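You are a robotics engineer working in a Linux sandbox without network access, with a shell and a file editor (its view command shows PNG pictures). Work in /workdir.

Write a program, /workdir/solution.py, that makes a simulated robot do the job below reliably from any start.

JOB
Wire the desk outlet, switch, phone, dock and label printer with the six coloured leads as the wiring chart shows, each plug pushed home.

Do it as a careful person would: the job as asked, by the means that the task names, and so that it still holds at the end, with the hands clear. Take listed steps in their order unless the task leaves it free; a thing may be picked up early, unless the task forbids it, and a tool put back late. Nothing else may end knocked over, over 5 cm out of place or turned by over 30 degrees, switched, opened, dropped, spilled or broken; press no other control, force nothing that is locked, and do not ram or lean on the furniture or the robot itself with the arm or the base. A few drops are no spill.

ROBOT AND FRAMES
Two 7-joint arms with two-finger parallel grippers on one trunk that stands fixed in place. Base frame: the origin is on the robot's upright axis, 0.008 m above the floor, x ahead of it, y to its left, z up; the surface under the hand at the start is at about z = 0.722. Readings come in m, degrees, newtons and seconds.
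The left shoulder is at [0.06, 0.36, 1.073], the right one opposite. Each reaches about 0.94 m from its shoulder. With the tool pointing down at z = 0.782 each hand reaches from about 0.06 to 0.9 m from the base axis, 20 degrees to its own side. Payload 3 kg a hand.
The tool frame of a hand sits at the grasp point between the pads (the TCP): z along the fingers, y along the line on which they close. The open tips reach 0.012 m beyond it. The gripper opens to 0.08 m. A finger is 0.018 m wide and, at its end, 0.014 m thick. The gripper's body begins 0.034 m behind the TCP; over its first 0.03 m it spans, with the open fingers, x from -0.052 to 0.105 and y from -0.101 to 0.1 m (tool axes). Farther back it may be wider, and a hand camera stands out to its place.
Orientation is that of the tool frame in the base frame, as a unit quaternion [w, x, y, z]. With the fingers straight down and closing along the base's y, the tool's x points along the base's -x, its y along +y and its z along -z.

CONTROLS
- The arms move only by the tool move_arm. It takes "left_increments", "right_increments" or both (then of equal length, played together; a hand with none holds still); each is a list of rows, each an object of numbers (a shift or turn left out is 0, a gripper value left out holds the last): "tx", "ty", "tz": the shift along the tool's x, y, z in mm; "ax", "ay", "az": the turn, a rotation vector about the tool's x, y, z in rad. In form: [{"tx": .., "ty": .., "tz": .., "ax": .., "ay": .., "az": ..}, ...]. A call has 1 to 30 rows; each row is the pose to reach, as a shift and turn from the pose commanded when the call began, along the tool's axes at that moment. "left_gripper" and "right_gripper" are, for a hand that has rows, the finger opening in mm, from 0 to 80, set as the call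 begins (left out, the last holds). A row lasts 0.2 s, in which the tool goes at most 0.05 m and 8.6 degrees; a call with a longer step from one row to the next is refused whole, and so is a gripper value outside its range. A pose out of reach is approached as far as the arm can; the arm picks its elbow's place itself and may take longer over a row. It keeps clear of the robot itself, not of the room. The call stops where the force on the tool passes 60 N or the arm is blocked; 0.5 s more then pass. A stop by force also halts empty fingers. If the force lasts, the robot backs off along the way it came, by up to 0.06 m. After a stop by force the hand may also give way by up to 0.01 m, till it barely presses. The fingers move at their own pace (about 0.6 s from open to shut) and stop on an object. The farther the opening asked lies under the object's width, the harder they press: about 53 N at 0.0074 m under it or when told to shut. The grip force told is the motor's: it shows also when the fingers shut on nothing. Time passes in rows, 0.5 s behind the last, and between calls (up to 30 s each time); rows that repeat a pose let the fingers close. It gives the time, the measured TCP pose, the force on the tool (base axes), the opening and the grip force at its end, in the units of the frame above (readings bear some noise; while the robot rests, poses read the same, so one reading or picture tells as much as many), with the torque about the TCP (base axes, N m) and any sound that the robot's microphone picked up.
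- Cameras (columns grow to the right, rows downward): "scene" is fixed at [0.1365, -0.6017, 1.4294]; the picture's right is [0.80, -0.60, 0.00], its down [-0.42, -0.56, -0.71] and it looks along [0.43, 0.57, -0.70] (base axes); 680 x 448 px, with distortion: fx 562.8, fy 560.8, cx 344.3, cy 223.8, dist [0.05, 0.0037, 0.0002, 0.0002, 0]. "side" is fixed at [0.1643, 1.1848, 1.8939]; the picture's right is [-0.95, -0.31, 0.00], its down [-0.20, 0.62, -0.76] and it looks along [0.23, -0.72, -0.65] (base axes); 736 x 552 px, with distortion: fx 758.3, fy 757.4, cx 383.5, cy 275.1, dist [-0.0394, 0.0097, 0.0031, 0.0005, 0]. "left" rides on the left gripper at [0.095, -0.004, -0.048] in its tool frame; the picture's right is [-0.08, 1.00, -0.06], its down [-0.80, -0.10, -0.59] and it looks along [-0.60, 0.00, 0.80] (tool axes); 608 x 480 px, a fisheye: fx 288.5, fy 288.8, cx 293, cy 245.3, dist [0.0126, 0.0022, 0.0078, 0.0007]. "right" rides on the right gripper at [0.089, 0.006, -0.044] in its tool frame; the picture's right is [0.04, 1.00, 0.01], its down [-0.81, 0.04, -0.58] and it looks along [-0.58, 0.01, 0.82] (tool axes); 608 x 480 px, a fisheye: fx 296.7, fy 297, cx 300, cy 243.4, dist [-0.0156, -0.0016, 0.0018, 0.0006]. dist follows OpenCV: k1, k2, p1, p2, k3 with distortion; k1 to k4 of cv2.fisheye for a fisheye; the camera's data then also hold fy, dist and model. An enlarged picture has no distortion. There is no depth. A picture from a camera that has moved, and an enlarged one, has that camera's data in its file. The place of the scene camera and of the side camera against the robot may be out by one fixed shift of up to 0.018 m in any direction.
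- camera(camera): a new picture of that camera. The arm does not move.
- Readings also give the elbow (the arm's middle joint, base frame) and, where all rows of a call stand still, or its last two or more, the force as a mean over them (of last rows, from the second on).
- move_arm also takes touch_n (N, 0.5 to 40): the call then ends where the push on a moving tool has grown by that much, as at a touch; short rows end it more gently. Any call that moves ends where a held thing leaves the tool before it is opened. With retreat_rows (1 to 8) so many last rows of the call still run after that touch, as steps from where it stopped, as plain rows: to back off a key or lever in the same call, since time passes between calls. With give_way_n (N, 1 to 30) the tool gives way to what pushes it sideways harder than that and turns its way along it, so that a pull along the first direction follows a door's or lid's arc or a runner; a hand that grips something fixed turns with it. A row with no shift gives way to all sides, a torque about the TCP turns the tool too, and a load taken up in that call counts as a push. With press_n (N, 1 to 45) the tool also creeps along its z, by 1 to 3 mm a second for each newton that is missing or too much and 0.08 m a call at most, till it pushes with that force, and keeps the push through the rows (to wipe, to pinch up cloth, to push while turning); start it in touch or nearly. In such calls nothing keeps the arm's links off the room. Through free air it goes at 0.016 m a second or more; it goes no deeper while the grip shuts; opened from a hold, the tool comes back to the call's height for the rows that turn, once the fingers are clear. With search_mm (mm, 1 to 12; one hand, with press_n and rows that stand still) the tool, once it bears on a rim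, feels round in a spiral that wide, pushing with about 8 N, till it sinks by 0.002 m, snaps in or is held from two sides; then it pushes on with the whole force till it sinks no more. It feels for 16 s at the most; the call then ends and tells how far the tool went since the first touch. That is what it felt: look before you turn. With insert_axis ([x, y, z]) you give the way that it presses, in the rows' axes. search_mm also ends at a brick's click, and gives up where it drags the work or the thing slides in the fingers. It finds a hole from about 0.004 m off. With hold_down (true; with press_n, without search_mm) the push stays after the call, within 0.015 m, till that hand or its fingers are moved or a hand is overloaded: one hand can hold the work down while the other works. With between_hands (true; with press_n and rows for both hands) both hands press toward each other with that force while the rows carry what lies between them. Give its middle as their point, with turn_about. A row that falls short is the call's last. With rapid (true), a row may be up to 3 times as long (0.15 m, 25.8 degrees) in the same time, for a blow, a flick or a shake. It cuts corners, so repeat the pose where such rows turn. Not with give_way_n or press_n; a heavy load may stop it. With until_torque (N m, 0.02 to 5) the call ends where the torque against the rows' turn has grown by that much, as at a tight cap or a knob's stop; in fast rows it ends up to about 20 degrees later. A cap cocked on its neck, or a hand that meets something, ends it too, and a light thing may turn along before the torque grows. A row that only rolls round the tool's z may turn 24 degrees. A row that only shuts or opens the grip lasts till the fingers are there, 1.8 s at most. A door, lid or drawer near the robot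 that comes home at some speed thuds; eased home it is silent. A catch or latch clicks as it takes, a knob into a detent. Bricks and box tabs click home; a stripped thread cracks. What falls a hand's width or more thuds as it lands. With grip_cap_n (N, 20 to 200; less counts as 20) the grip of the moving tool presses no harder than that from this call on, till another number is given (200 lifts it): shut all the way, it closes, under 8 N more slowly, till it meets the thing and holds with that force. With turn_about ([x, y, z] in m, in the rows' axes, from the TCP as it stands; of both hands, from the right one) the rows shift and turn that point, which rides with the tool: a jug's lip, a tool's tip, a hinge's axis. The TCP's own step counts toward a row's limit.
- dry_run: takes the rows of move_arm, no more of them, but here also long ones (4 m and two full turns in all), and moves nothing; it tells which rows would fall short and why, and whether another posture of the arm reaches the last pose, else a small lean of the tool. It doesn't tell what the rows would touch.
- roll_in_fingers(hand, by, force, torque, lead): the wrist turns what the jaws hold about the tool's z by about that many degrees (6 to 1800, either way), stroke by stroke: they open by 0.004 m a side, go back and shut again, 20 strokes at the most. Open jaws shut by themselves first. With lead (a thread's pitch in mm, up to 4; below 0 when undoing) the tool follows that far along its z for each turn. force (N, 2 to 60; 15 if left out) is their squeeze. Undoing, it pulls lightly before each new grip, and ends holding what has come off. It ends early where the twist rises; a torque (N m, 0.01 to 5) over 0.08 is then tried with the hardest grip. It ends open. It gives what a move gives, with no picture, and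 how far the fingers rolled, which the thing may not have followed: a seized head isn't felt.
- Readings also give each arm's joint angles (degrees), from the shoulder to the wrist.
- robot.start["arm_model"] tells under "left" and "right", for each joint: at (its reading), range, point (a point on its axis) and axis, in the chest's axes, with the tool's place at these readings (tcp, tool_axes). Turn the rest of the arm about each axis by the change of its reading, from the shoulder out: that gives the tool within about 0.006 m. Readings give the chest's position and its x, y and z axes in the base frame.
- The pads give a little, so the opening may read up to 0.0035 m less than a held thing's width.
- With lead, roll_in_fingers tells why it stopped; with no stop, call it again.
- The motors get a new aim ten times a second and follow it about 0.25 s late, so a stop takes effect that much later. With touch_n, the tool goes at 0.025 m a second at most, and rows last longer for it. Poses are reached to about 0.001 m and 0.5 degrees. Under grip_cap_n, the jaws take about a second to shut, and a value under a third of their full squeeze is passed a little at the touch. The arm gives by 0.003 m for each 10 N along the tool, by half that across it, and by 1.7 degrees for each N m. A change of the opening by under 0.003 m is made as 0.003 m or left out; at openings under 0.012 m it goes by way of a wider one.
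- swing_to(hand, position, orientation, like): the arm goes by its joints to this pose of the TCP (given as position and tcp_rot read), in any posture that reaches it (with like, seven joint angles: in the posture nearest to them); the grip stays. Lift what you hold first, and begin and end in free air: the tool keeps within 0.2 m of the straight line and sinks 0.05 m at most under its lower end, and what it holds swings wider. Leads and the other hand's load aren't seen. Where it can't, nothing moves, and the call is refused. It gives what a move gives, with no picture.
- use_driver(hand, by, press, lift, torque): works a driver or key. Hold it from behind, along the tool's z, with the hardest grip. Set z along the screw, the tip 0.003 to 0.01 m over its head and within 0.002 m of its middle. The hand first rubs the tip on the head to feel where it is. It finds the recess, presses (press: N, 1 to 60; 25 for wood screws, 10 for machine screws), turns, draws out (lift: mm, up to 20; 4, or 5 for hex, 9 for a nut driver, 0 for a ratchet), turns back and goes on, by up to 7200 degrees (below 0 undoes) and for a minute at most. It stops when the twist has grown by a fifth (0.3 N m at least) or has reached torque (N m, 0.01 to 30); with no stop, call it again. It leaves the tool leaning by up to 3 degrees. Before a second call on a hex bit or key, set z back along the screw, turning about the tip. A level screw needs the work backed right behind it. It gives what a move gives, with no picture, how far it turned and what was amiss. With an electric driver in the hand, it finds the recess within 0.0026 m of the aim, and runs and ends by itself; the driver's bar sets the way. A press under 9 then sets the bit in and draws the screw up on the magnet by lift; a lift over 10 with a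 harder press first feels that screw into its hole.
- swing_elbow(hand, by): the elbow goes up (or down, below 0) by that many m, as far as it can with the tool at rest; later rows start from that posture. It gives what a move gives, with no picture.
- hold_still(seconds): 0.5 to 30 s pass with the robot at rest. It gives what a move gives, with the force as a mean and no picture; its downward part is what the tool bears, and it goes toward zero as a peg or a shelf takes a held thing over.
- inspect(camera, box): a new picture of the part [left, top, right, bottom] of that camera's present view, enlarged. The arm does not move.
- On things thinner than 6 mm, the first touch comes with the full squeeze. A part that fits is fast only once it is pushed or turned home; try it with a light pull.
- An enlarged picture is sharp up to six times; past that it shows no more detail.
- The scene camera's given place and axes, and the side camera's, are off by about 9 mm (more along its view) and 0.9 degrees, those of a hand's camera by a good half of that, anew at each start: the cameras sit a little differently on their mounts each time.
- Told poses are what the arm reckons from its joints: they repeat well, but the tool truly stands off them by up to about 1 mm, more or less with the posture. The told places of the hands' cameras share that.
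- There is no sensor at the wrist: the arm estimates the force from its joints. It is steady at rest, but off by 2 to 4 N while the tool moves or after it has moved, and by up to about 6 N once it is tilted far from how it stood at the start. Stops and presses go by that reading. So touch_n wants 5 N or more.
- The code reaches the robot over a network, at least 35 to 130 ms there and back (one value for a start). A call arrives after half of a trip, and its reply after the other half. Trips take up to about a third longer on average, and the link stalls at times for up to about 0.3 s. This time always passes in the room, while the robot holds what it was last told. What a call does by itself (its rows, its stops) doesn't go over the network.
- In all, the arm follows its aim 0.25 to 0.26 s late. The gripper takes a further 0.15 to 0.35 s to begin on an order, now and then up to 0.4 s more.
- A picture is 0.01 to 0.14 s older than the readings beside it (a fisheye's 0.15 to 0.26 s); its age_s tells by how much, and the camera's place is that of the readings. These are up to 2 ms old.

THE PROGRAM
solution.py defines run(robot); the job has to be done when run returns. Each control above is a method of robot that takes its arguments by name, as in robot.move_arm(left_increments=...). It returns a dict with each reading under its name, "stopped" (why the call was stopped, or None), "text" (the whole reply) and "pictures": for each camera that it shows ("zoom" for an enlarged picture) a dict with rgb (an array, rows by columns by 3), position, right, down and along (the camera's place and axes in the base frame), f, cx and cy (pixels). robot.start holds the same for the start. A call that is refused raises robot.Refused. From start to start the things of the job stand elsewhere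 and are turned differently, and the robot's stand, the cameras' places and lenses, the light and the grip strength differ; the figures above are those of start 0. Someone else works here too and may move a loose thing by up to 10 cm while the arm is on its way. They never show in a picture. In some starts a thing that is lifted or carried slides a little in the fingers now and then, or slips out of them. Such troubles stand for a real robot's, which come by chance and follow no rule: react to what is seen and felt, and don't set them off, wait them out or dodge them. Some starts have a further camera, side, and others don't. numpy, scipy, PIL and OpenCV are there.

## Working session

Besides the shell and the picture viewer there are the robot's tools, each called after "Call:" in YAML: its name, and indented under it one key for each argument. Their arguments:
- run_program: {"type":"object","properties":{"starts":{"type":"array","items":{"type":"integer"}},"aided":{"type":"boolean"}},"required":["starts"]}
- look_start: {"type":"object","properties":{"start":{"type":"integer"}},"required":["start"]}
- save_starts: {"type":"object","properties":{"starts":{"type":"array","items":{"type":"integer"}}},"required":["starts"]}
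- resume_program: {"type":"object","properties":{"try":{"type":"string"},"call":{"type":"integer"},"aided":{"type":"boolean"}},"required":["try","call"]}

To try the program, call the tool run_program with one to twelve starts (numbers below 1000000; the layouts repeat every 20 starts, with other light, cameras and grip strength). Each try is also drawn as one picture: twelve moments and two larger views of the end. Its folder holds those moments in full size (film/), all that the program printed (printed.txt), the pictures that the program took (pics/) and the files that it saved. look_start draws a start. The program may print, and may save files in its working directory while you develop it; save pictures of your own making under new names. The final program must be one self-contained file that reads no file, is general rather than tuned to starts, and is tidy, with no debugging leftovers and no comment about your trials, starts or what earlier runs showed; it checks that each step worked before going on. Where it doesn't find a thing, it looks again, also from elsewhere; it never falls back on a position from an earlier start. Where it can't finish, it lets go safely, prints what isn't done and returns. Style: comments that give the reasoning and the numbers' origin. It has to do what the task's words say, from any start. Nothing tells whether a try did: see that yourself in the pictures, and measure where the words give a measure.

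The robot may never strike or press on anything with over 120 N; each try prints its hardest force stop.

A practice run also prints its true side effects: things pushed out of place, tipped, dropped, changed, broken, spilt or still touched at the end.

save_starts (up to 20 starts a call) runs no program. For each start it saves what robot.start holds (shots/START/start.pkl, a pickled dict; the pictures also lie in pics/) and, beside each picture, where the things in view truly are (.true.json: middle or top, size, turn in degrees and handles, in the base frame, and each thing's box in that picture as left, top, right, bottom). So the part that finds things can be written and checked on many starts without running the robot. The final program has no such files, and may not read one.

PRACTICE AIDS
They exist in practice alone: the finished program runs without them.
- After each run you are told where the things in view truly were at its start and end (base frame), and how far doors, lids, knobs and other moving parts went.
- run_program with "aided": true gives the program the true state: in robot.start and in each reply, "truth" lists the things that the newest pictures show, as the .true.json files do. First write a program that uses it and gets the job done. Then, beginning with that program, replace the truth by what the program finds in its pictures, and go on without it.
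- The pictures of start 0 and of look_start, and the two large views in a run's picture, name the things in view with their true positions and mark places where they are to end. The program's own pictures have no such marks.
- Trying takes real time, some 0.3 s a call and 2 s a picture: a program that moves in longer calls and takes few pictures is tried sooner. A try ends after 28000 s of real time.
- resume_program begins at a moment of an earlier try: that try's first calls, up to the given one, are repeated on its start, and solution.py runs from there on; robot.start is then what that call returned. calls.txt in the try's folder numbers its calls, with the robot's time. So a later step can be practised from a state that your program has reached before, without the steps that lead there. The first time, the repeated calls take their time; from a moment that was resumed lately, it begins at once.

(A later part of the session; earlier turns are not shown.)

```bash
cd /workdir && cat src/a_base.py src/b_devices.py
```

```text
"""Wire the desk devices with the six leads as the chart shows."""
import itertools
from collections import namedtuple
from contextlib import suppress
from functools import lru_cache

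import cv2
import numpy as np
from PIL import Image, ImageDraw, ImageFont
from scipy import ndimage
from scipy.optimize import least_squares
from scipy.spatial import ConvexHull, cKDTree
from scipy.spatial.transform import Rotation

MM = 0.001
UP = np.array([0.0, 0.0, 1.0])


class Stuck(Exception):
    """A step that the rest depends on could not be done."""


# ------------------------------------------------------------------ geometry

def turn(axis, degrees):
    return Rotation.from_euler(axis, degrees, degrees=True).as_matrix()


def rotvec(matrix):
    return Rotation.from_matrix(matrix).as_rotvec()


def matrix_of(vector):
    return Rotation.from_rotvec(vector).as_matrix()


def norm(vectors):
    return np.linalg.norm(vectors, axis=-1)


def unit(vectors):
    return vectors / (norm(vectors)[..., None] + 1e-12)


def heading(vector):
    return float(np.degrees(np.arctan2(vector[1], vector[0])))


def wrap(degrees):
    return (degrees + 180) % 360 - 180


class Pose:
    """A frame: origin p, and its axes as the columns of R."""

    def __init__(self, p=(0, 0, 0), R=np.eye(3)):
        self.p, self.R = np.array(p, float), np.array(R, float)

    def __call__(self, points):
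        return np.asarray(points) @ self.R.T + self.p

    def __matmul__(self, other):
        return Pose(self(other.p), self.R @ other.R)

    def local(self, points):
        return (np.asarray(points) - self.p) @ self.R

    def inverse(self):
        return Pose(-self.p @ self.R, self.R.T)

    def shifted(self, by):
        return Pose(self.p + by, self.R)

    def nudged(self, twist):
        """Shifted by twist[:3] and turned by twist[3:], both in its own axes."""
        return self @ Pose(twist[:3], matrix_of(twist[3:6]))

    def twist_to(self, other):
        return np.r_[self.local(other.p), rotvec(self.R.T @ other.R)]

    @property
    def ahead(self):
        return self.R[:, 0]

    @property
    def yaw(self):
        return heading(self.ahead)


def nearest_on(path, pose):
    """The pose on a path that is nearest to this one, a radian counting as 0.1 m."""
    weights, spots = np.repeat([1, 0.1], 3), []
    for start, end in zip(path, path[1:]):
        way, off = start.twist_to(end) * weights, start.twist_to(pose) * weights
        spots.append(start.nudged(way / weights * np.clip(way @ off / (way @ way + 1e-12), 0, 1)))
    return min(spots, key=lambda spot: norm(spot.twist_to(pose) * weights))


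def tool_axes(yaw, lean=0.0, roll=0.0):
    """Fingers down, camera looking along yaw; with lean they point ahead."""
    return turn("z", yaw) @ turn("x", roll) @ turn("y", -lean) @ np.diag([-1.0, 1.0, -1.0])


# ------------------------------------------------------------------ pictures

class Sheet:
    """A pixel grid on a plane, centred on a point; sizes in metres."""

    def __init__(self, centre, right, down, width, height, pixel):
        self.centre, self.pixel = np.array(centre, float), pixel
        self.axes = np.array([right, down], float)
        self.shape = (int(height / pixel) | 1, int(width / pixel) | 1)
        self.middle = np.array([self.shape[1] // 2, self.shape[0] // 2])

    @classmethod
    def level(cls, centre, yaw, width, depth, pixel):
        """Seen from above, with the direction yaw pointing up the sheet."""
        R = turn("z", yaw)
        return cls(centre, -R[:, 1], -R[:, 0], width, depth, pixel)

    def point(self, uv):
        return self.centre + (np.asarray(uv) - self.middle) * self.pixel @ self.axes

    def uv(self, points):
        return (np.asarray(points) - self.centre) @ self.axes.T / self.pixel + self.middle

    def points(self):
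        return self.point(np.dstack(np.indices(self.shape)[::-1]))


class View:
    """A picture with its camera; fix is the calibrated error of the mount."""

    def __init__(self, shot, fix=np.zeros(6)):
        self.shot, self.rgb = shot, np.ascontiguousarray(shot["rgb"])
        u, _, vt = np.linalg.svd(np.array([shot["right"], shot["down"], shot["along"]]).T)
        self.told = Pose(shot["position"], u @ vt)
        self.pose = self.told.nudged(fix)
        self.focal = np.array([shot["f"], shot.get("fy", shot["f"])])
        self.centre = np.array([shot["cx"], shot["cy"]])

    def project(self, points):
        q = self.pose.local(points)
        if self.shot.get("model") == "fisheye":
            off = norm(q[..., :2]) + 1e-12
            angle = np.arctan2(off, q[..., 2])
            gain = angle * np.polyval(np.r_[self.shot["dist"][::-1], 1], angle ** 2) / off
        else:
            gain = 1 / np.maximum(q[..., 2], 1e-6)
        return self.centre + self.focal * q[..., :2] * gain[..., None]

    def rays(self, uv):
        """Directions of pixels; only asked of enlarged pictures, which have no distortion."""
        xy = (np.asarray(uv) - self.centre) / self.focal
        return unit(np.concatenate([xy, np.ones_like(xy[..., :1])], -1)) @ self.pose.R.T

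    def shows(self, points, margin=0):
        uv = self.project(points)
        return np.all((uv >= margin) & (uv <= np.array(self.rgb.shape[1::-1]) - 1 - margin), -1)

    def pixel_at(self, point):
        """Size in metres that a pixel has at this point."""
        return self.pose.local(point)[2] / self.focal[0]

    def flatten(self, sheet, image=None, border=cv2.BORDER_REPLICATE):
        """The picture (or a map made from it) as it lies on a sheet."""
        image = (self.rgb if image is None else image).astype(np.float32)
        shrink = sheet.pixel / max(self.pixel_at(sheet.centre), 1e-4)
        if shrink > 1.3:
            image = cv2.GaussianBlur(image, (0, 0), 0.4 * shrink)
        uv = self.project(sheet.points()).astype(np.float32)
        return cv2.remap(image, uv[..., 0], uv[..., 1], cv2.INTER_LINEAR, borderMode=border)


def blur(image, sigma):
    return cv2.GaussianBlur(image, (0, 0), sigma)


def peak_of(scores):
    """Best score of a map and its place (u, v), to a fraction of a pixel."""
    _, best, _, (u, v) = cv2.minMaxLoc(scores)
    place = np.array([u, v], float)
    for k, (line, i) in enumerate(((scores[v], u), (scores[:, u], v))):
        if 0 < i < len(line) - 1:
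            place[k] += 0.5 * (line[i - 1] - line[i + 1]) / (line[i - 1] - 2 * best + line[i + 1] - 1e-9)
    return best, place


# ------------------------------------------------------------------ the arms

# The finger tips meet a surface with the TCP this far from it.
TIPS = 12.5 * MM
# Across the tool the arm gives by this much for each newton.
GIVE = 0.15 * MM


class Hand:
    """One arm, moved by poses in the base frame, and its camera."""

    def __init__(self, robot, name, reading):
        self.robot, self.name, self.reading = robot, name, reading
        self.side = 1 if name == "left" else -1
        self.shoulder = np.array([0.06, 0.36 * self.side, 1.073])
        self.aim, self.aim_samples = self.pose, 1
        self.fix = np.zeros(6)
        self.lens = self.glance()
        self.mount = self.pose.inverse() @ self.lens.told
        self.snaps = 0

    @property
    def pose(self):
        w, x, y, z = self.reading[self.name + "_tcp_rot"]
        return Pose(self.reading[self.name + "_position"], Rotation.from_quat([x, y, z, w]).as_matrix())

    @property
    def force(self):
        return np.array(self.reading[self.name + "_ft_force"])

    @property
    def tugged(self):
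        """In free air the force reads up to about 6 N."""
        return norm(self.force) > 7.5

    @property
    def opening(self):
        return self.reading[self.name + "_opening"]

    @property
    def twisted(self):
        """Round trips of the tool near the shoulder wind up the upper arm and the forearm, which
        in plain postures are turned by under 50 degrees, till the joints meet their ends."""
        upper_arm, _, forearm = self.reading[self.name + "_joint angles"][2:5]
        return abs(upper_arm) > 60 or abs(forearm) > 90

    def swing(self, goal):
        """Go by the joints to a pose in free air, with the elbow on top and nothing twisted."""
        with suppress(self.robot.Refused):
            self.reading = self.robot.swing_to(hand=self.name, position=goal.p.tolist(), like=[0, 0, 0, 130, 0, 50, 0],
                                               orientation=np.roll(Rotation.from_matrix(goal.R).as_quat(), 1).tolist())
            self.aim, self.aim_samples = self.pose, 0

    def move(self, *goals, step=0.04, rest=0, grip=None, loaded=False, **options):
        """Go through the goals in rows of `step`; False if stopped or short of reach.

        `loaded` says that the tool may end up pressing on something."""
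        path, last = [], self.aim
        for goal in goals:
            twist = last.twist_to(goal)
            degrees_per_row = min(7.5, 2 + 200 * step)
            rows = int(np.ceil(max(norm(twist[:3]) / step, np.degrees(norm(twist[3:])) / degrees_per_row, 1)))
            path += [last.nudged(twist * (k + 1) / rows) for k in range(rows)]
            last = goal
        path += [last] * rest
        if grip is not None:
            options[self.name + "_gripper"] = float(grip / MM)
        if self.tugged and not loaded:
            options.setdefault("touch_n", 12)
        # 22 rows of 7.5 degrees keep the rotation vectors of a call under half a turn.
        touch, first_force = options.get("touch_n"), self.force
        for k in range(0, len(path), 22):
            if touch:
                # Each call counts its touch from the force at its own start.
                options["touch_n"] = float(max(touch - max(norm(self.force - first_force) - 3, 0), 5))
            if not self._play(path[k:k + 22], options, loaded):
                return False
        return True

    def _play(self, path, options, loaded):
        twists = [self.aim.twist_to(pose) / [MM, MM, MM, 1, 1, 1] for pose in path]
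        rows = [dict(zip(("tx", "ty", "tz", "ax", "ay", "az"), map(float, twist))) for twist in twists]
        self.reading = self.robot.move_arm(**{self.name + "_increments": rows}, **options)
        text = self.reading["text"]
        self.snaps += any(line.startswith("heard") and "snap" in line for line in text.splitlines())
        miss = path[-1].twist_to(self.pose)
        if "on the row's line" in text:
            self.aim, self.aim_samples = nearest_on([self.aim, *path], self.pose), 1
            return False
        if self.reading["stopped"] or "out of reach" in text:
            self.aim, self.aim_samples = self.pose, 0
            return False
        self.aim = path[-1]
        if not loaded:
            # Rows count from the commanded pose, which isn't told. Joint friction scatters the
            # readings round it by half a millimetre, so their running mean recovers it.
            self.aim_samples = 1 if norm(miss[:3]) > 3 * MM else min(self.aim_samples + 1, 12)
            self.aim = self.aim.nudged(miss / self.aim_samples)
        return True

    def press(self, newtons, direction, *goals, **options):
        """Go through the goals while pushing steadily in a direction across the tool, then ease off."""
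        self.move(*goals, step=MM, rest=3, loaded=True, press_n=newtons, insert_axis=list(direction @ self.aim.R), **options)
        self.aim, self.aim_samples = Pose(self.pose.p - GIVE * self.force, self.aim.R), 0
        self.relax()

    def relax(self):
        """Aim at where the tool is, so that it stops pushing."""
        self.move(Pose(self.pose.p, self.aim.R), loaded=True)

    def glance(self):
        return View(self.robot.camera(camera=self.name)["pictures"][self.name], self.fix)

    def look(self, point, radius):
        """An enlarged picture of a ball round the point."""
        self.lens.pose = (self.pose @ self.mount).nudged(self.fix)
        size = np.array(self.lens.rgb.shape[1::-1])
        half = min(self.lens.focal[0] * np.arctan2(radius, norm(point - self.lens.pose.p)), size.min() / 2)
        middle = np.clip(self.lens.project(point), half, size - half)
        box = [int(round(edge)) for edge in np.r_[middle - half, middle + half]]
        return View(self.robot.inspect(camera=self.name, box=box)["pictures"]["zoom"], self.fix)

    def stretch(self, pose):
        """Shoulder to wrist, 0.72 m at most; the wrist lies 0.21 m up the tool and 0.088 m off its axis."""
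        x, y, z = pose.local(self.shoulder)
        return np.hypot(z + 0.21, np.hypot(x, y) - 0.088)

    def bearing(self, point):
        return heading(point - self.shoulder)

    def reaches(self, pose):
        """The wrist turns up to 119 degrees to the left of the arm's bearing, and farther to the right."""
        return self.stretch(pose) < 0.705 and -120 < wrap(heading(-pose.ahead) - self.bearing(pose.p)) < 105

    def viewpoint(self, point, distance, yaw, elevation, lean, roll=0.0):
        """The tool pose that has the camera look at a point from so far and, as reach allows, so steeply."""
        yaw = min(yaw, self.bearing(point) + 100)
        R, sight = tool_axes(yaw, lean, roll), (turn("z", yaw) @ turn("y", elevation))[:, 0]
        hinge = unit(np.cross(point - self.shoulder, UP))
        for tipped in np.radians(range(0, 37, 3)):
            pose = Pose(point, matrix_of(hinge * tipped)) @ Pose(-distance * sight - R @ self.mount.p, R)
            if self.stretch(pose) < 0.69:
                break
        return pose


# ------------------------------------------------------------------ the devices

# All sizes are in mm at scale 1, measured in calibrated close views; the scale of the kit at
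# hand is measured anew. A device's frame stands on the desk under the middle of its front,
# x into the device, y to the left. `place` is where along the row to begin looking for it.
Model = namedtuple("Model", "width depth height ink loose place pitch ports")
MODELS = {
    "OUTLET": Model(94, 75, 63.0, -1, False, 155, 42, (("DATA", "net"), ("POWER", "power"))),
    "SWITCH": Model(130, 84, 55.4, 1, False, 0, 42, (("POWER", "power"), ("UPLINK", "net"), ("PHONE", "net"))),
    "PHONE": Model(140, 104, 58.0, 1, True, -180, 44, (("NET", "net"), ("AUDIO", "audio"), ("PC", "net"))),
    "DOCK": Model(122, 74, 55.4, 1, False, -335, 40, (("NET", "net"), ("AUDIO", "audio"), ("USB", "usb"))),
    "PRINTER": Model(84, 104, 80.4, -1, True, -465, 0, (("USB", "usb"),)),
}
SOCKET_HEIGHT = 28.6
# Bounds (x, x, y, y, z, z) of the phone's handset, the printer's lid and the other devices' screw tabs.
EXTRAS = {"PHONE": (62, 106, -82, 82, 0, 92), "PRINTER": (40, 104, -36, 36, 0, 101)}
SCREW_TAB = (-20, 0, -10, 10, 0, 3)
# The rail runs this far behind the fronts of the screwed-down devices.
RAIL = 107.0
MOUTHS = {"net": (12.5, 8.9), "usb": (12.8, 5.3), "power": (6.3, 6.3), "audio": (4.3, 4.3)}
# Width and height of the printed words. The names of the ports stand 10.1 mm behind the top's
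# front edge and again, a little smaller, 17.3 mm over their sockets; titles stand 26.4 mm behind it.
TITLES = {"OUTLET": (63.8, 11.2), "SWITCH": (65.5, 12.2), "PHONE": (58.7, 12.1), "DOCK": (48.8, 12.1),
          "PRINTER": (57.2, 9.2)}
ON_TOP = {"DATA": (30.4, 8.2), "POWER": (32.0, 6.4), "UPLINK": (32.3, 6.45), "PHONE": (32.4, 6.95),
          "NET": (23.3, 8.4), "AUDIO": (32.6, 7.55), "PC": (15.1, 8.5), "USB": (23.6, 8.45)}
ON_FRONT = {**ON_TOP, "DATA": (28.8, 7.85), "NET": (22.0, 8.0), "PC": (14.3, 8.1), "USB": (22.3, 8.0)}


def draw_word(word, width, height):
    """The word in a bold grotesque like that of the print, stretched to a size in pixels."""
    page = Image.new("L", (110 * len(word), 140))
    pen, font, x = ImageDraw.Draw(page), ImageFont.load_default(100), 10
    for letter in word:
        pen.text((x, 10), letter, fill=255, font=font, stroke_width=3)
        x += font.getlength(letter) + 4
    glyphs = np.asarray(page.crop(page.getbbox()), np.float32) / 255
    return cv2.resize(glyphs, (width, height), interpolation=cv2.INTER_AREA)


class Print:
    """Words and socket mouths on a flat face, drawn for matching; u runs right, v down, in mm."""

    FINE = 0.1

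    def __init__(self, words, ink, mouths=()):
        boxes = np.array([box for _, *box in [*words, *mouths]])
        low = (boxes[:, :2] - boxes[:, 2:] / 2).min(0) - 4
        high = (boxes[:, :2] + boxes[:, 2:] / 2).max(0) + 4
        self.middle, self.size = (low + high) / 2, high - low
        self.low = low
        v, u = np.indices((self.size[::-1] / self.FINE).astype(int)) * self.FINE + low[::-1, None, None]
        self.drawing = np.zeros(u.shape, np.float32)
        self.marks = []
        for word, *box in words:
            left, top = np.rint((np.array(box[:2]) - np.array(box[2:]) / 2 - low) / self.FINE + 0.5).astype(int)
            width, height = np.rint(np.array(box[2:]) / self.FINE).astype(int)
            self.drawing[top:top + height, left:left + width] = ink * draw_word(word, width, height)
            # Long words count as two marks, so that a single title also fixes the turn.
            halves = (-0.25, 0.25) if box[2] > 45 else (0,)
            self.marks += [(box[0] + k * box[2], box[1], box[2] / len(halves) + 3, box[3] + 3) for k in halves]
        for kind, x, y, width, height in mouths:
            outside = (np.hypot(u - x, v - y) - width / 2 if width == height
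                       else np.maximum(abs(u - x) - width / 2, abs(v - y) - height / 2))
            # A mouth is dark with a 0.6 mm grey rim, which stands out only from a dark case.
            self.drawing[outside < 0.6] = 1.0 if ink > 0 else -0.3
            self.drawing[outside < 0] = -0.3 if ink > 0 else -1.0
            self.marks.append((x, y, width + 4, height + 4))
        self.marks = np.array(self.marks)

    def template(self, box, pixel, angle=0.0):
        """The part (u, v, width, height) with pixels of so many mm, turned by an angle."""
        width, height = int(box[2] / pixel) | 1, int(box[3] / pixel) | 1
        linear = turn("z", angle)[:2, :2] * pixel / self.FINE
        offset = (np.array(box[:2]) - self.low) / self.FINE - linear @ [width // 2, height // 2]
        return cv2.warpAffine(self._softened(round(pixel, 1)), np.c_[linear, offset], (width, height),
                              flags=cv2.INTER_LINEAR | cv2.WARP_INVERSE_MAP)

    @lru_cache(maxsize=None)
    def _softened(self, pixel):
        return blur(self.drawing, 0.7 * pixel / self.FINE)


def contrast(view, sheet):
    """Brightness on a sheet relative to its surroundings, which takes shadows and glare out."""
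    light = np.log(view.flatten(sheet).mean(2) + 15)
    return blur(light, 0.6) - blur(light, 4 * MM / sheet.pixel)


def search_print(view, sheet, face, angles, scales):
    """Where on a sheet a print fits best: score, point of its middle, angle, scale."""
    seen, best = contrast(view, sheet), (-1.0,)
    for angle, scale in itertools.product(angles, scales):
        reach = np.abs(turn("z", angle)[:2, :2]) @ face.size
        drawn = face.template([*face.middle, *reach], sheet.pixel / MM / scale, angle)
        drawn -= blur(drawn, 4 * MM / sheet.pixel)
        # The turned print fills only part of its box: the rest mustn't count against it.
        inside = cv2.dilate((abs(drawn) > 0.1).astype(np.float32), np.ones((3, 3)))
        drawn = (drawn - drawn[inside > 0].mean()) * inside
        energy = cv2.matchTemplate(seen * seen, inside, cv2.TM_CCORR) + inside.sum() * 0.03 ** 2
        score, corner = peak_of(cv2.matchTemplate(seen, drawn, cv2.TM_CCORR) / np.sqrt(energy * (drawn ** 2).sum()))
        if score > best[0]:
            best = (score, sheet.point(corner + np.array(drawn.shape[::-1]) // 2), angle, scale)
    return best


def match_marks(view, face, plane, scale, slack):
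    """Pixels of those marks of a print that show within `slack` of where they should, by index.

    `plane` is the print's frame: x right, y down."""
    sheet = Sheet(plane(np.r_[face.middle, 0] * scale * MM), plane.R[:, 0], plane.R[:, 1],
                  *(face.size * scale * MM + 2 * slack), 0.2 * MM)
    seen, found, room = contrast(view, sheet), {}, int(slack / sheet.pixel)
    for index, mark in enumerate(face.marks):
        drawn = face.template(mark, sheet.pixel / MM / scale)
        half = np.array(drawn.shape[::-1]) // 2
        middle = np.rint(sheet.uv(plane(np.r_[mark[:2], 0] * scale * MM))).astype(int)
        (left, top), (right, bottom) = middle - half - room, middle + half + room + 1
        score, place = peak_of(cv2.matchTemplate(seen[top:bottom, left:right], drawn, cv2.TM_CCOEFF_NORMED))
        point = sheet.point(middle + place - room)
        if score > 0.6 and abs(place - room).max() < room and view.shows(point, 10):
            found[index] = view.project(point)
    return found


class Device:
    def __init__(self, name):
        self.name, self.model = name, MODELS[name]
        self.pose, self.scale, self.seen_by, self.backed_at = None, 1.0, None, None
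        ports = self.model.ports
        self.across = [(k - (len(ports) - 1) / 2) * self.model.pitch for k in range(len(ports))]
        self.top = Print([(name, 0, -26.4, *TITLES[name])]
                         + [(port, u, -10.1, *ON_TOP[port]) for (port, _), u in zip(ports, self.across)],
                         self.model.ink)
        self.front = Print([(port, u, -17.3, *ON_FRONT[port]) for (port, _), u in zip(ports, self.across)],
                           self.model.ink,
                           [(kind, u, 0, *MOUTHS[kind]) for (_, kind), u in zip(ports, self.across)])

    def at(self, x, y, z):
        """A point given in the device's frame, in mm at scale 1."""
        return self.pose(np.array([x, y, z]) * self.scale * MM)

    def plane(self, face):
        if face is self.top:
            return Pose(self.at(0, 0, self.model.height), self.pose.R @ [[0, -1, 0], [-1, 0, 0], [0, 0, -1]])
        # The words and the sockets' rims stand a little proud of the front.
        return Pose(self.at(-0.5, 0, SOCKET_HEIGHT), self.pose.R @ [[0, 0, 1], [-1, 0, 0], [0, -1, 0]])

    def mark_points(self, face):
        return self.plane(face)(np.c_[face.marks[:, :2], np.zeros(len(face.marks))] * self.scale * MM)

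    @property
    def label(self):
        return self.plane(self.top)(np.r_[self.top.middle, 0] * self.scale * MM)

    def socket(self, index):
        return Pose(self.at(0, -self.across[index], SOCKET_HEIGHT), self.pose.R)

    def search(self, view, reach, swing, sizes=(1.0,)):
        """Look for the top's print within `reach` and `swing` degrees of the present pose.

        A print that looks larger than it should, by one of the `sizes`, is that much nearer."""
        before, eye = self.pose, view.pose.p
        for pixel, angles in ((0.9 * MM, np.arange(-swing, swing + 1, 3.0)), (0.4 * MM, np.arange(-2, 2.1, 0.5))):
            sheet = Sheet.level(self.label, self.pose.yaw, 0.15 + 2 * reach, 0.13 + 2 * reach, pixel)
            score, point, angle, scale = search_print(view, sheet, self.top, angles, self.scale * np.array(sizes))
            self.pose = Pose(self.pose.p, turn("z", angle) @ self.pose.R)
            self.pose = self.pose.shifted(eye + (point - eye) * self.scale / scale - self.label)
            reach, sizes = 0.0, (1.0,)
        # The right print scores 0.7 and more, other words and clutter under 0.45.
        if score < 0.52:
            self.pose = before
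        return score >= 0.52

    def sight(self, view, face, slack=3 * MM):
        return view, face, match_marks(view, face, self.plane(face), self.scale, slack)

    def fit(self, sightings, free="xyzt"):
        """Adjust x, y, z, turn and scale, as far as named, to sighted marks; gives the misfit."""
        sightings = [s for s in sightings if s[2]]
        if sum(len(marks) for _, _, marks in sightings) < (len(free) + 2) // 2:
            return np.inf
        pose, scale = self.pose, self.scale

        def misses(values):
            x, y, z, t, s = (dict(zip(free, values)).get(key, 0.0) for key in "xyzts")
            self.pose, self.scale = pose.nudged(np.array([x * MM, y * MM, z * MM, 0, 0, t / 100])), scale + s / 100
            return np.concatenate([np.cross(self.mark_points(face)[list(marks)] - view.pose.p,
                                            view.rays(list(marks.values()))) for view, face, marks in sightings])

        best = least_squares(lambda values: misses(values).ravel() / MM, np.zeros(len(free)),
                             loss="soft_l1", f_scale=0.3)
        return float(np.median(norm(misses(best.x))))


def fit_mount(sightings, height=None):
    """The error of a hand camera's mount that makes all rays to each mark meet, and their miss.

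    Pictures fix the error along the fingers poorly; a height of the marks, felt by touch, does it well."""
    marks = sorted({index for _, _, found in sightings for index in found})
    marks = [index for index in marks if sum(index in found for _, _, found in sightings) >= 4]
    seen = np.array([[index in found for index in marks] for _, _, found in sightings])
    rays = np.array([view.rays([found.get(index, view.centre) for index in marks]) @ view.pose.R
                     for view, _, found in sightings])

    def misses(fix):
        cameras = [view.told.nudged(fix) for view, _, _ in sightings]
        along = np.array([ray @ camera.R.T for ray, camera in zip(rays, cameras)])
        origins = np.array([camera.p for camera in cameras])
        across = (np.eye(3) - along[..., None] * along[..., None, :]) * seen[..., None, None]
        points = np.linalg.solve(across.sum(0), np.einsum("kjab,kb->ja", across, origins)[..., None])[..., 0]
        if height is not None:
            points[:, 2] = height
        return np.einsum("kjab,kjb->kja", across, points - origins[:, None])[seen]

    best = least_squares(lambda fix: misses(fix).ravel() / MM, np.zeros(6), x_scale=0.01, loss="soft_l1", f_scale=0.4)
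    return best.x, float(np.median(norm(misses(best.x))))
```

```bash
cd /workdir && cat src/c_chart.py src/d_plugs.py
```

```text
# ------------------------------------------------------------------ the chart

LEADS = {"yellow": "net", "blue": "net", "red": "net", "green": "audio", "black": "power", "white": "usb"}
HUES = {"red": 0, "yellow": 48, "green": 135, "blue": 218}
# The chart leans back 25 degrees behind the row. In mm on it: the boxes of its five titles, and
# the twelve terminals from left to right, whose lines run down from 54 to 69 mm under the titles.
CHART_TITLES = (("OUTLET", -234.0, 0, 68.0, 12.5), ("SWITCH", -119.7, 0, 96.6, 18.0), ("PHONE", 7.0, 0, 89.8, 18.4),
                ("DOCK", 128.6, 0, 73.8, 18.4), ("PRINTER", 228.6, 0, 61.2, 10.0))
CHART_TERMINALS = (-249.0, -217.0, -151.4, -118.9, -86.4, -27.7, 6.3, 40.3, 97.1, 128.1, 159.2, 228.1)


def hue_and_saturation(rgb):
    """Of a float picture that has been divided by the colour of something white or grey."""
    hsv = cv2.cvtColor(np.asarray(rgb, np.float32), cv2.COLOR_RGB2HSV)
    return hsv[..., 0], hsv[..., 1]


def read_chart(view, plane):
    """The two (device, port index) pairs of each colour, or None if the reading makes no sense."""
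    titles = Print(CHART_TITLES, -1)
    sheet = Sheet(plane.p, plane.R[:, 0], plane.R[:, 1], 0.75, 0.22, MM)
    score, middle, angle, size = search_print(view, sheet, titles, np.arange(-2, 2.1, 0.5),
                                              np.arange(0.96, 1.09, 0.008))
    if score < 0.4:
        return None
    axes = plane.R @ turn("z", -angle)
    ports = [(name, index, kind) for name, model in MODELS.items() for index, (_, kind) in enumerate(model.ports)]
    wiring = {colour: [] for colour in LEADS}
    for u, (name, index, kind) in zip(CHART_TERMINALS, ports):
        centre = middle + axes[:, :2] @ ([u, 61.5] - titles.middle) * size * MM
        across = np.median(view.flatten(Sheet(centre, axes[:, 0], axes[:, 1], 24 * MM, 12 * MM, 0.5 * MM)), 0)
        line = across[22:27].mean(0) / np.median(np.r_[across[:10], across[-10:]], 0)
        hue, saturation = (value[0, 0] for value in hue_and_saturation([[line]]))
        if saturation > 0.3 and np.ptp(line) > 0.12:
            colour = min(HUES, key=lambda c: abs(wrap(hue - HUES[c])))
        else:
            colour = "white" if line.mean() > 0.6 else "black"
        if LEADS[colour] == kind:
            wiring[colour].append((name, index))
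    return wiring if all(len(ends) == 2 for ends in wiring.values()) else None


# ------------------------------------------------------------------ the plugs

# In mm at scale 1, from calibrated close views: width, height and corner radius of the body, and
# length, width and height of the nose. A plug's frame lies in the middle of its
# body, x toward the nose and z up.
Shape = namedtuple("Shape", "width height corner nose nose_width nose_height")
SHAPES = {"net": Shape(15.4, 13.4, 1.3, 12.5, 11.7, 8.1), "usb": Shape(17.3, 10.6, 1.3, 9.0, 12.0, 4.5),
          "power": Shape(12.4, 11.6, 3.0, 9.0, 5.5, 5.5), "audio": Shape(11.4, 10.4, 3.0, 13.3, 3.5, 3.5)}
BODY, BOOT, CORD = 26.6, 8.6, 4.0


def ramp(values, zero, one):
    return np.clip((values - zero) / (one - zero), 0, 1)


@lru_cache(maxsize=8)
def likeness(view, pixel):
    """For each lead's colour, a map from 0 to 1 of how much a picture looks like it."""
    rgb = blur(view.rgb.astype(np.float32), 0.8) + 4
    light = rgb.mean(2)
    # Most of any picture is desk or hand, both grey: the median tint is the camera's cast.
    rgb /= np.median((rgb / light[..., None])[::4, ::4].reshape(-1, 3), 0)
    hue, saturation = hue_and_saturation(rgb)
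    vivid = ramp(saturation, 0.22, 0.45)
    # Between the fingers, where the view is closest, a plug's glossy top mirrors them and looks dull.
    tinted = ramp(saturation, 0.08, 0.22) if pixel < 0.15 * MM else vivid
    maps = {colour: tinted * ramp(abs(wrap(hue - middle)), 36, 24) for colour, middle in HUES.items()}
    # Black and white are judged against the desk round about, as the arms cast wide shadows.
    small = cv2.resize(light, None, fx=pixel / (2 * MM), fy=pixel / (2 * MM), interpolation=cv2.INTER_AREA)
    desk = cv2.resize(cv2.medianBlur(np.clip(small, 0, 255).astype(np.uint8), 23).astype(np.float32), light.shape[::-1])
    maps["black"] = (1 - vivid) * ramp(light / desk, 0.7, 0.5)
    maps["white"] = (1 - vivid) * ramp(light / desk, 1.02, 1.12)
    # A white cord may be no lighter than the desk, but it is lighter than its own shaded flanks.
    disk = cv2.getStructuringElement(cv2.MORPH_ELLIPSE, (int(6 * MM / pixel) | 1,) * 2)
    ridge = ramp(light / cv2.morphologyEx(light, cv2.MORPH_OPEN, disk), 1.04, 1.1)
    maps["white cord"] = (1 - vivid) * ridge * ramp(light / np.maximum(desk, 0.6 * np.median(desk)), 0.85, 0.95)
    maps["black cord"] = (1 - vivid) * ramp(light / desk, 0.55, 0.4)
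    return maps


def rounded_pixel(view, point):
    """A pixel's size in steps of 1.4, so that the maps made for one point serve for others."""
    return 2 ** (round(2 * np.log2(view.pixel_at(point))) / 2)


def likeness_at(view, point):
    return likeness(view, rounded_pixel(view, point))


def plug_kernels(shape, pixel):
    """Filters for a plug seen from above, by heading: body and boot alike, their flanks and the nose not."""
    reach = int(34 / pixel)
    v, u = np.mgrid[-reach:reach + 1, -reach:reach + 1] * pixel
    for angle in range(-180, 180, 6):
        x, y = np.tensordot(turn("z", -angle)[:2, :2], [-v, -u], 1)
        side, behind = abs(y) - shape.width / 2, -x - BODY / 2
        zones = ((1.0, (abs(x) < BODY / 2 - 1) & (side < -1)),
                 (0.5, (behind > 0) & (behind < BOOT + 5) & (abs(y) < CORD / 2)),
                 (-0.6, (abs(x) < BODY / 2) & (side > 2) & (side < 6)),
                 (-0.5, (behind > 3) & (behind < BOOT + 5) & (abs(y) > 4.5) & (abs(y) < 9)),
                 (-0.6, (x > BODY / 2 + 2) & (x < BODY / 2 + 9) & (abs(y) < 3)))
        yield angle, sum(weight * zone / zone.sum() for weight, zone in zones).astype(np.float32) / 1.5


def spot_plugs(view, sheet, colour, scale):
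    """Likely plugs of a colour on a level sheet, as (score, pose), the best first."""
    seen = view.flatten(sheet, likeness_at(view, sheet.centre)[colour], cv2.BORDER_CONSTANT)
    angles, kernels = zip(*plug_kernels(SHAPES[LEADS[colour]], sheet.pixel / MM / scale))
    scores = np.array([cv2.filter2D(seen, -1, kernel) for kernel in kernels])
    best = scores.max(0) * view.shows(sheet.points(), 20 * MM / view.pixel_at(sheet.centre))
    peaks = (best > 0.42) & (best == cv2.dilate(best, np.ones((int(19 * MM / sheet.pixel),) * 2)))
    found = [(best[v, u], Pose(sheet.point((u, v)), turn("z", heading(-sheet.axes[1]) + angles[scores[:, v, u].argmax()])))
             for v, u in zip(*np.nonzero(peaks))]
    return sorted(found, key=lambda plug: -plug[0])


def rounded_box(size, radius):
    """Points on the corners of a box with round edges."""
    steps = np.array([step for step in itertools.product(range(5), repeat=3) if sum(step) == 4], float)
    corner = np.array(size) / 2 - radius + radius * unit(steps)
    return np.concatenate([corner * signs for signs in itertools.product((-1, 1), repeat=3)])


@lru_cache(maxsize=None)
def plug_parts(colour, scale):
    """Points whose convex hulls are a plug's body, nose, boot and the first bit of its cord."""
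    shape, angles = SHAPES[LEADS[colour]], np.radians(np.arange(0, 360, 20))

    def section(x, width, height):
        if width == height:
            return np.c_[np.full(len(angles), x), np.cos(angles) * width / 2, np.sin(angles) * width / 2]
        return np.array([[x, y * width / 2, z * height / 2] for y in (-1, 1) for z in (-1, 1)])

    tip, size = BODY / 2 + shape.nose, np.array([shape.nose_width, shape.nose_height])
    # The last 2 mm of a nose taper; the boot is a cone from 7.3 to 5.2 mm across.
    parts = ([rounded_box((BODY, shape.width, shape.height), shape.corner)],
             [section(BODY / 2, *size), section(tip - 2, *size), section(tip, *(size - 1.8))],
             [section(-BODY / 2, 7.3, 7.3), section(-BODY / 2 - BOOT, 5.2, 5.2)],
             [section(-BODY / 2 - BOOT, CORD, CORD), section(-BODY / 2 - BOOT - 20, 2 * CORD, 2 * CORD) - 2 * UP])
    return [np.concatenate(part) * scale * MM for part in parts]


def inside_hull(points, corners):
    """How far, in pixels, points lie inside the convex hull of the corners."""
    lines = ConvexHull(corners).equations
    return -(points @ lines[:, :2].T + lines[:, 2]).max(1)


def outline(view, parts, pose, spacing, nose=True):
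    """Points along the plug's outline in a view, in its own frame; outward normals; which are on the nose."""
    eye, pixel = pose.local(view.pose.p), view.pixel_at(pose.p)
    pictured, found = [view.project(pose(part)) for part in parts], []
    for index, covers in enumerate(((2, 3), (0,), (0, 3))):
        ring = ConvexHull(pictured[index]).vertices
        ring = np.r_[ring, ring[0]]
        way = np.r_[0, np.cumsum(norm(np.diff(pictured[index][ring], axis=0)))] * pixel
        stations = np.arange(0, way[-1], spacing)
        points = np.array([np.interp(stations, way, values) for values in parts[index][ring].T]).T
        along = np.diff(parts[index][ring], axis=0)[np.searchsorted(way, stations, "right") - 1]
        uv, shows = view.project(pose(points)), np.full(len(points), nose or index != 1)
        for other in covers:
            shows &= inside_hull(uv, pictured[other]) * pixel < -0.3 * MM
        found.append(np.c_[points, unit(np.cross(along, points - eye)), np.full(len(points), index == 1)][shows])
    found = np.concatenate(found)
    return found[:, :3], found[:, 3:6], found[:, 6] > 0


def edge_evidence(view, colour, points, normals, metal, band, reach):
    """From 0 to 1, how much the picture looks like the plug's rim at steps of band / 2 along the normals."""
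    image = edge_layers(view, colour, rounded_pixel(view, points[0]), band)
    along = unit(np.cross(normals, points - view.pose.p))
    lines = points[:, None] + normals[:, None] * np.arange(-reach - 4, reach + 5)[:, None] * band / 2
    strip = np.mean([cv2.remap(image, view.project(lines + along[:, None] * k * 0.4 * MM).astype(np.float32), None,
                               cv2.INTER_LINEAR, borderMode=cv2.BORDER_REPLICATE) for k in (-1, 0, 1)], 0)
    step = norm(strip[:, 3:-5, :3] - strip[:, 5:-3, :3])
    # Weak and strong edges count nearly alike, down to the level of the grain.
    edge = step / (ndimage.maximum_filter1d(step, 7) + 0.04)
    inner, outer = strip[:, :-8, 3], strip[:, 8:, 3]
    alike = np.where(metal[:, None], 1 - inner, (1 + inner - outer) / 2 * (0.5 + 0.5 * inner))
    # White and black differ so little from desk and fingers that mostly their edges have to tell.
    by_colour = 0.9 if colour in HUES else 0.5
    return edge * (1 - by_colour + by_colour * alike)


@lru_cache(maxsize=12)
def edge_layers(view, colour, pixel, band):
    layers = blur(np.dstack([view.rgb.astype(np.float32), likeness(view, pixel)[colour]]), max(0.4 * band / pixel, 0.5))
    layers[..., :3] = np.log(layers[..., :3] + 12)
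    return layers


def fit_plug(views, colour, scale, guess, spread, floor=-np.inf, bands=(2.4, 1.5, 1.0, 0.7), nose=True):
    """The pose whose outline lies best on the edges in the views, and how well, from 0 to 1.

    A cloud of poses round the guess (spread: mm and degrees along its axes) is drawn again and
    again round its best members, while the edges are sought in ever narrower bands (mm)."""
    parts, dice, pose = plug_parts(colour, scale), np.random.default_rng(0), guess
    spread = np.r_[np.array(spread[:3]) * MM, np.radians(spread[3:])]
    reach, half = 12, parts[0].max(0)
    for band in np.array(bands) * MM:
        tables, slopes = [], []
        for view in views:
            points, normals, metal = outline(view, parts, pose, 2 * bands[-1] * MM, nose)
            tables.append(edge_evidence(view, colour, pose(points), normals @ pose.R.T, metal, band, reach))
            slopes.append(np.c_[normals, np.cross(points, normals)] / (band / 2))
        table, slopes, so_far = np.concatenate(tables).astype(np.float32), np.concatenate(slopes), guess.twist_to(pose)

        def match(twists):
            columns = (twists @ slopes.T + reach).astype(np.float32)
            return cv2.remap(table, columns, np.indices(columns.shape, np.float32)[1], cv2.INTER_LINEAR).mean(1)

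        middle, root = np.zeros(6), np.diag(spread * np.sqrt(band / MM / bands[0]))
        for _ in range(8):
            twists = middle + dice.standard_normal((500, 6)) @ root.T
            upward = pose.R[2] + np.cross(pose.R[2], twists[:, 3:])
            sunk = floor - (pose(twists[:, :3])[:, 2] - abs(upward) @ half)
            merit = match(twists) - 0.03 * np.maximum(sunk / MM - 1.5, 0) - 0.004 * norm((so_far + twists) / spread) ** 2
            best = twists[np.argsort(merit)[-30:]]
            root = np.linalg.cholesky(0.8 * (best - middle).T @ (best - middle) / len(best) + 0.2 * root @ root.T)
            middle = best.mean(0)
        pose = pose.nudged(middle)
    return float(match(middle[None])[0]), pose


Plug = namedtuple("Plug", "colour score pose")
# In three views real plugs fit with 0.6 to 0.8, bends of cord and clutter with 0.4 at most.
GOOD_FIT = 0.5
# In one view from afar, uncovered plugs fit with 0.58 and more, other things seldom with 0.5.
SURE_GUESS = 0.56


def find_plugs(views, sheet, colours, scale, floor):
    """The plugs that the first view shows on a sheet near the desk, fitted in all the views."""
    plugs, eye = [], views[0].pose.p
    for colour in colours:
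        for likely, guess in spot_plugs(views[0], sheet, colour, scale)[:4]:
            if likely < 0.52:
                break
            fits = []
            for height in (7 * MM, 18 * MM, 29 * MM):
                place = eye + (guess.p - eye) * (floor + height - eye[2]) / (guess.p[2] - eye[2])
                fits.append(fit_plug([view for view in views if view.shows(place, 20)], colour, scale,
                                     Pose(place, guess.R), (3, 3, 5, 25, 10, 10), floor))
                if fits[-1][0] > 0.66:
                    break
            score, pose = max(fits, key=lambda fit: fit[0])
            if score > GOOD_FIT and all(norm(pose.p - other.pose.p) > 9 * MM for other in plugs):
                plugs.append(Plug(colour, score, pose))
    return plugs


def guess_plugs(view, sheet, colour, scale):
    """What may be plugs on a sheet, by one view."""
    fits = [fit_plug([view], colour, scale, guess, (3, 3, 0.1, 15, 3, 10), bands=(2.4, 1.5, 1.0))
            for likely, guess in spot_plugs(view, sheet, colour, scale)[:7] if likely > 0.52]
    return [Plug(colour, score, pose) for score, pose in fits if score > 0.45]


def box_points(low, high, spacing):
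    axes = [np.linspace(a, b, int((b - a) / spacing) + 2) for a, b in zip(low, high)]
    return np.stack(np.meshgrid(*axes), -1).reshape(-1, 3)


def plug_points(plug, scale, margin=0.0):
    """Points that fill a plug's body, and others that fill its nose."""
    shape = SHAPES[LEADS[plug.colour]]
    body, nose = np.array([BODY, shape.width, shape.height]) / 2 + margin, np.array(shape[3:6]) / 2 + margin
    return [plug.pose((box_points(-half, half, 2.0) + [middle, 0, 0]) * scale * MM)
            for half, middle in ((body, 0), (nose, (BODY + shape.nose) / 2))]


def carve_cords(views, sheet, plugs, scale, floor):
    """By colour, the points over a sheet where two views show a cord, and the rest at least a plug hiding it."""
    layers = np.array([sheet.points() + UP * (floor + height * MM - sheet.centre[2]) for height in range(2, 46, 2)])
    grid, looks = np.concatenate(layers), dict.fromkeys(LEADS, 0)
    pixels = {view: view.project(grid).astype(np.float32) for view in views}
    for view, colour in itertools.product(views, LEADS):
        maps = likeness_at(view, sheet.centre)
        votes = np.where(maps.get(colour + " cord", maps[colour]) > 0.8, 1, -9).astype(np.float32)
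        for plug in plugs:
            for part, mistakable in zip(plug_parts(plug.colour, scale * 1.08), (plug.colour == colour, colour not in HUES)):
                hull = cv2.convexHull(view.project(plug.pose(part)).astype(np.int32))
                hidden = cv2.fillConvexPoly(np.zeros(votes.shape, np.uint8), hull, 1) > 0
                votes[hidden] = 0 if mistakable else np.maximum(votes[hidden], 0)
        looks[colour] += cv2.remap(votes, pixels[view], None, cv2.INTER_NEAREST)
    cords = {}
    for colour in LEADS:
        # Glints and shadows leave only crumbs; 15 mm of a cord fill some 70 points.
        pieces, _ = ndimage.label((looks[colour] >= 2).reshape(layers.shape[:3]), np.ones((3, 3, 3)))
        cords[colour] = layers[(pieces > 0) & (np.bincount(pieces.ravel())[pieces] > 70)]
    return cords


def cord_points(view, sheet, colour):
    maps = likeness_at(view, sheet.centre)
    return sheet.points()[view.flatten(sheet, maps.get(colour + " cord", maps[colour]), cv2.BORDER_CONSTANT) > 0.6]


def cord_start(plug, scale, height=None):
    """The pose, pointing along the cord, where that leaves a plug's boot, or at a height under there."""
    start = plug.pose @ Pose([-(BODY / 2 + BOOT + 2) * scale * MM, 0, 0], turn("z", 180))
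    return start.shifted(UP * (height - start.p[2])) if height else start


def follow_cord(points, start):
    """Poses 4 mm apart along a cord, from a pose whose x points along it."""
    way = [start]
    # A whole cord takes some 80 steps.
    while len(way) < 86:
        x, y, z = way[-1].local(points).T
        # Keeping the direction finds the way through crossings and across hidden stretches.
        for fan in (0.35, 0.8):
            onward = (x > 2 * MM) & (x < 25 * MM) & (np.hypot(y, z / 1.5) < 2.5 * MM + fan * x)
            if onward.sum() >= 5:
                break
        else:
            break
        spot = points[onward & (x < np.sort(x[onward])[4] + 4 * MM)].mean(0)
        ahead = unit(1.5 * way[-1].ahead + unit(spot - way[-1].p))
        way.append(Pose(spot, turn("z", heading(ahead)) @ turn("y", -np.degrees(np.arcsin(ahead[2])))))
    return way
```

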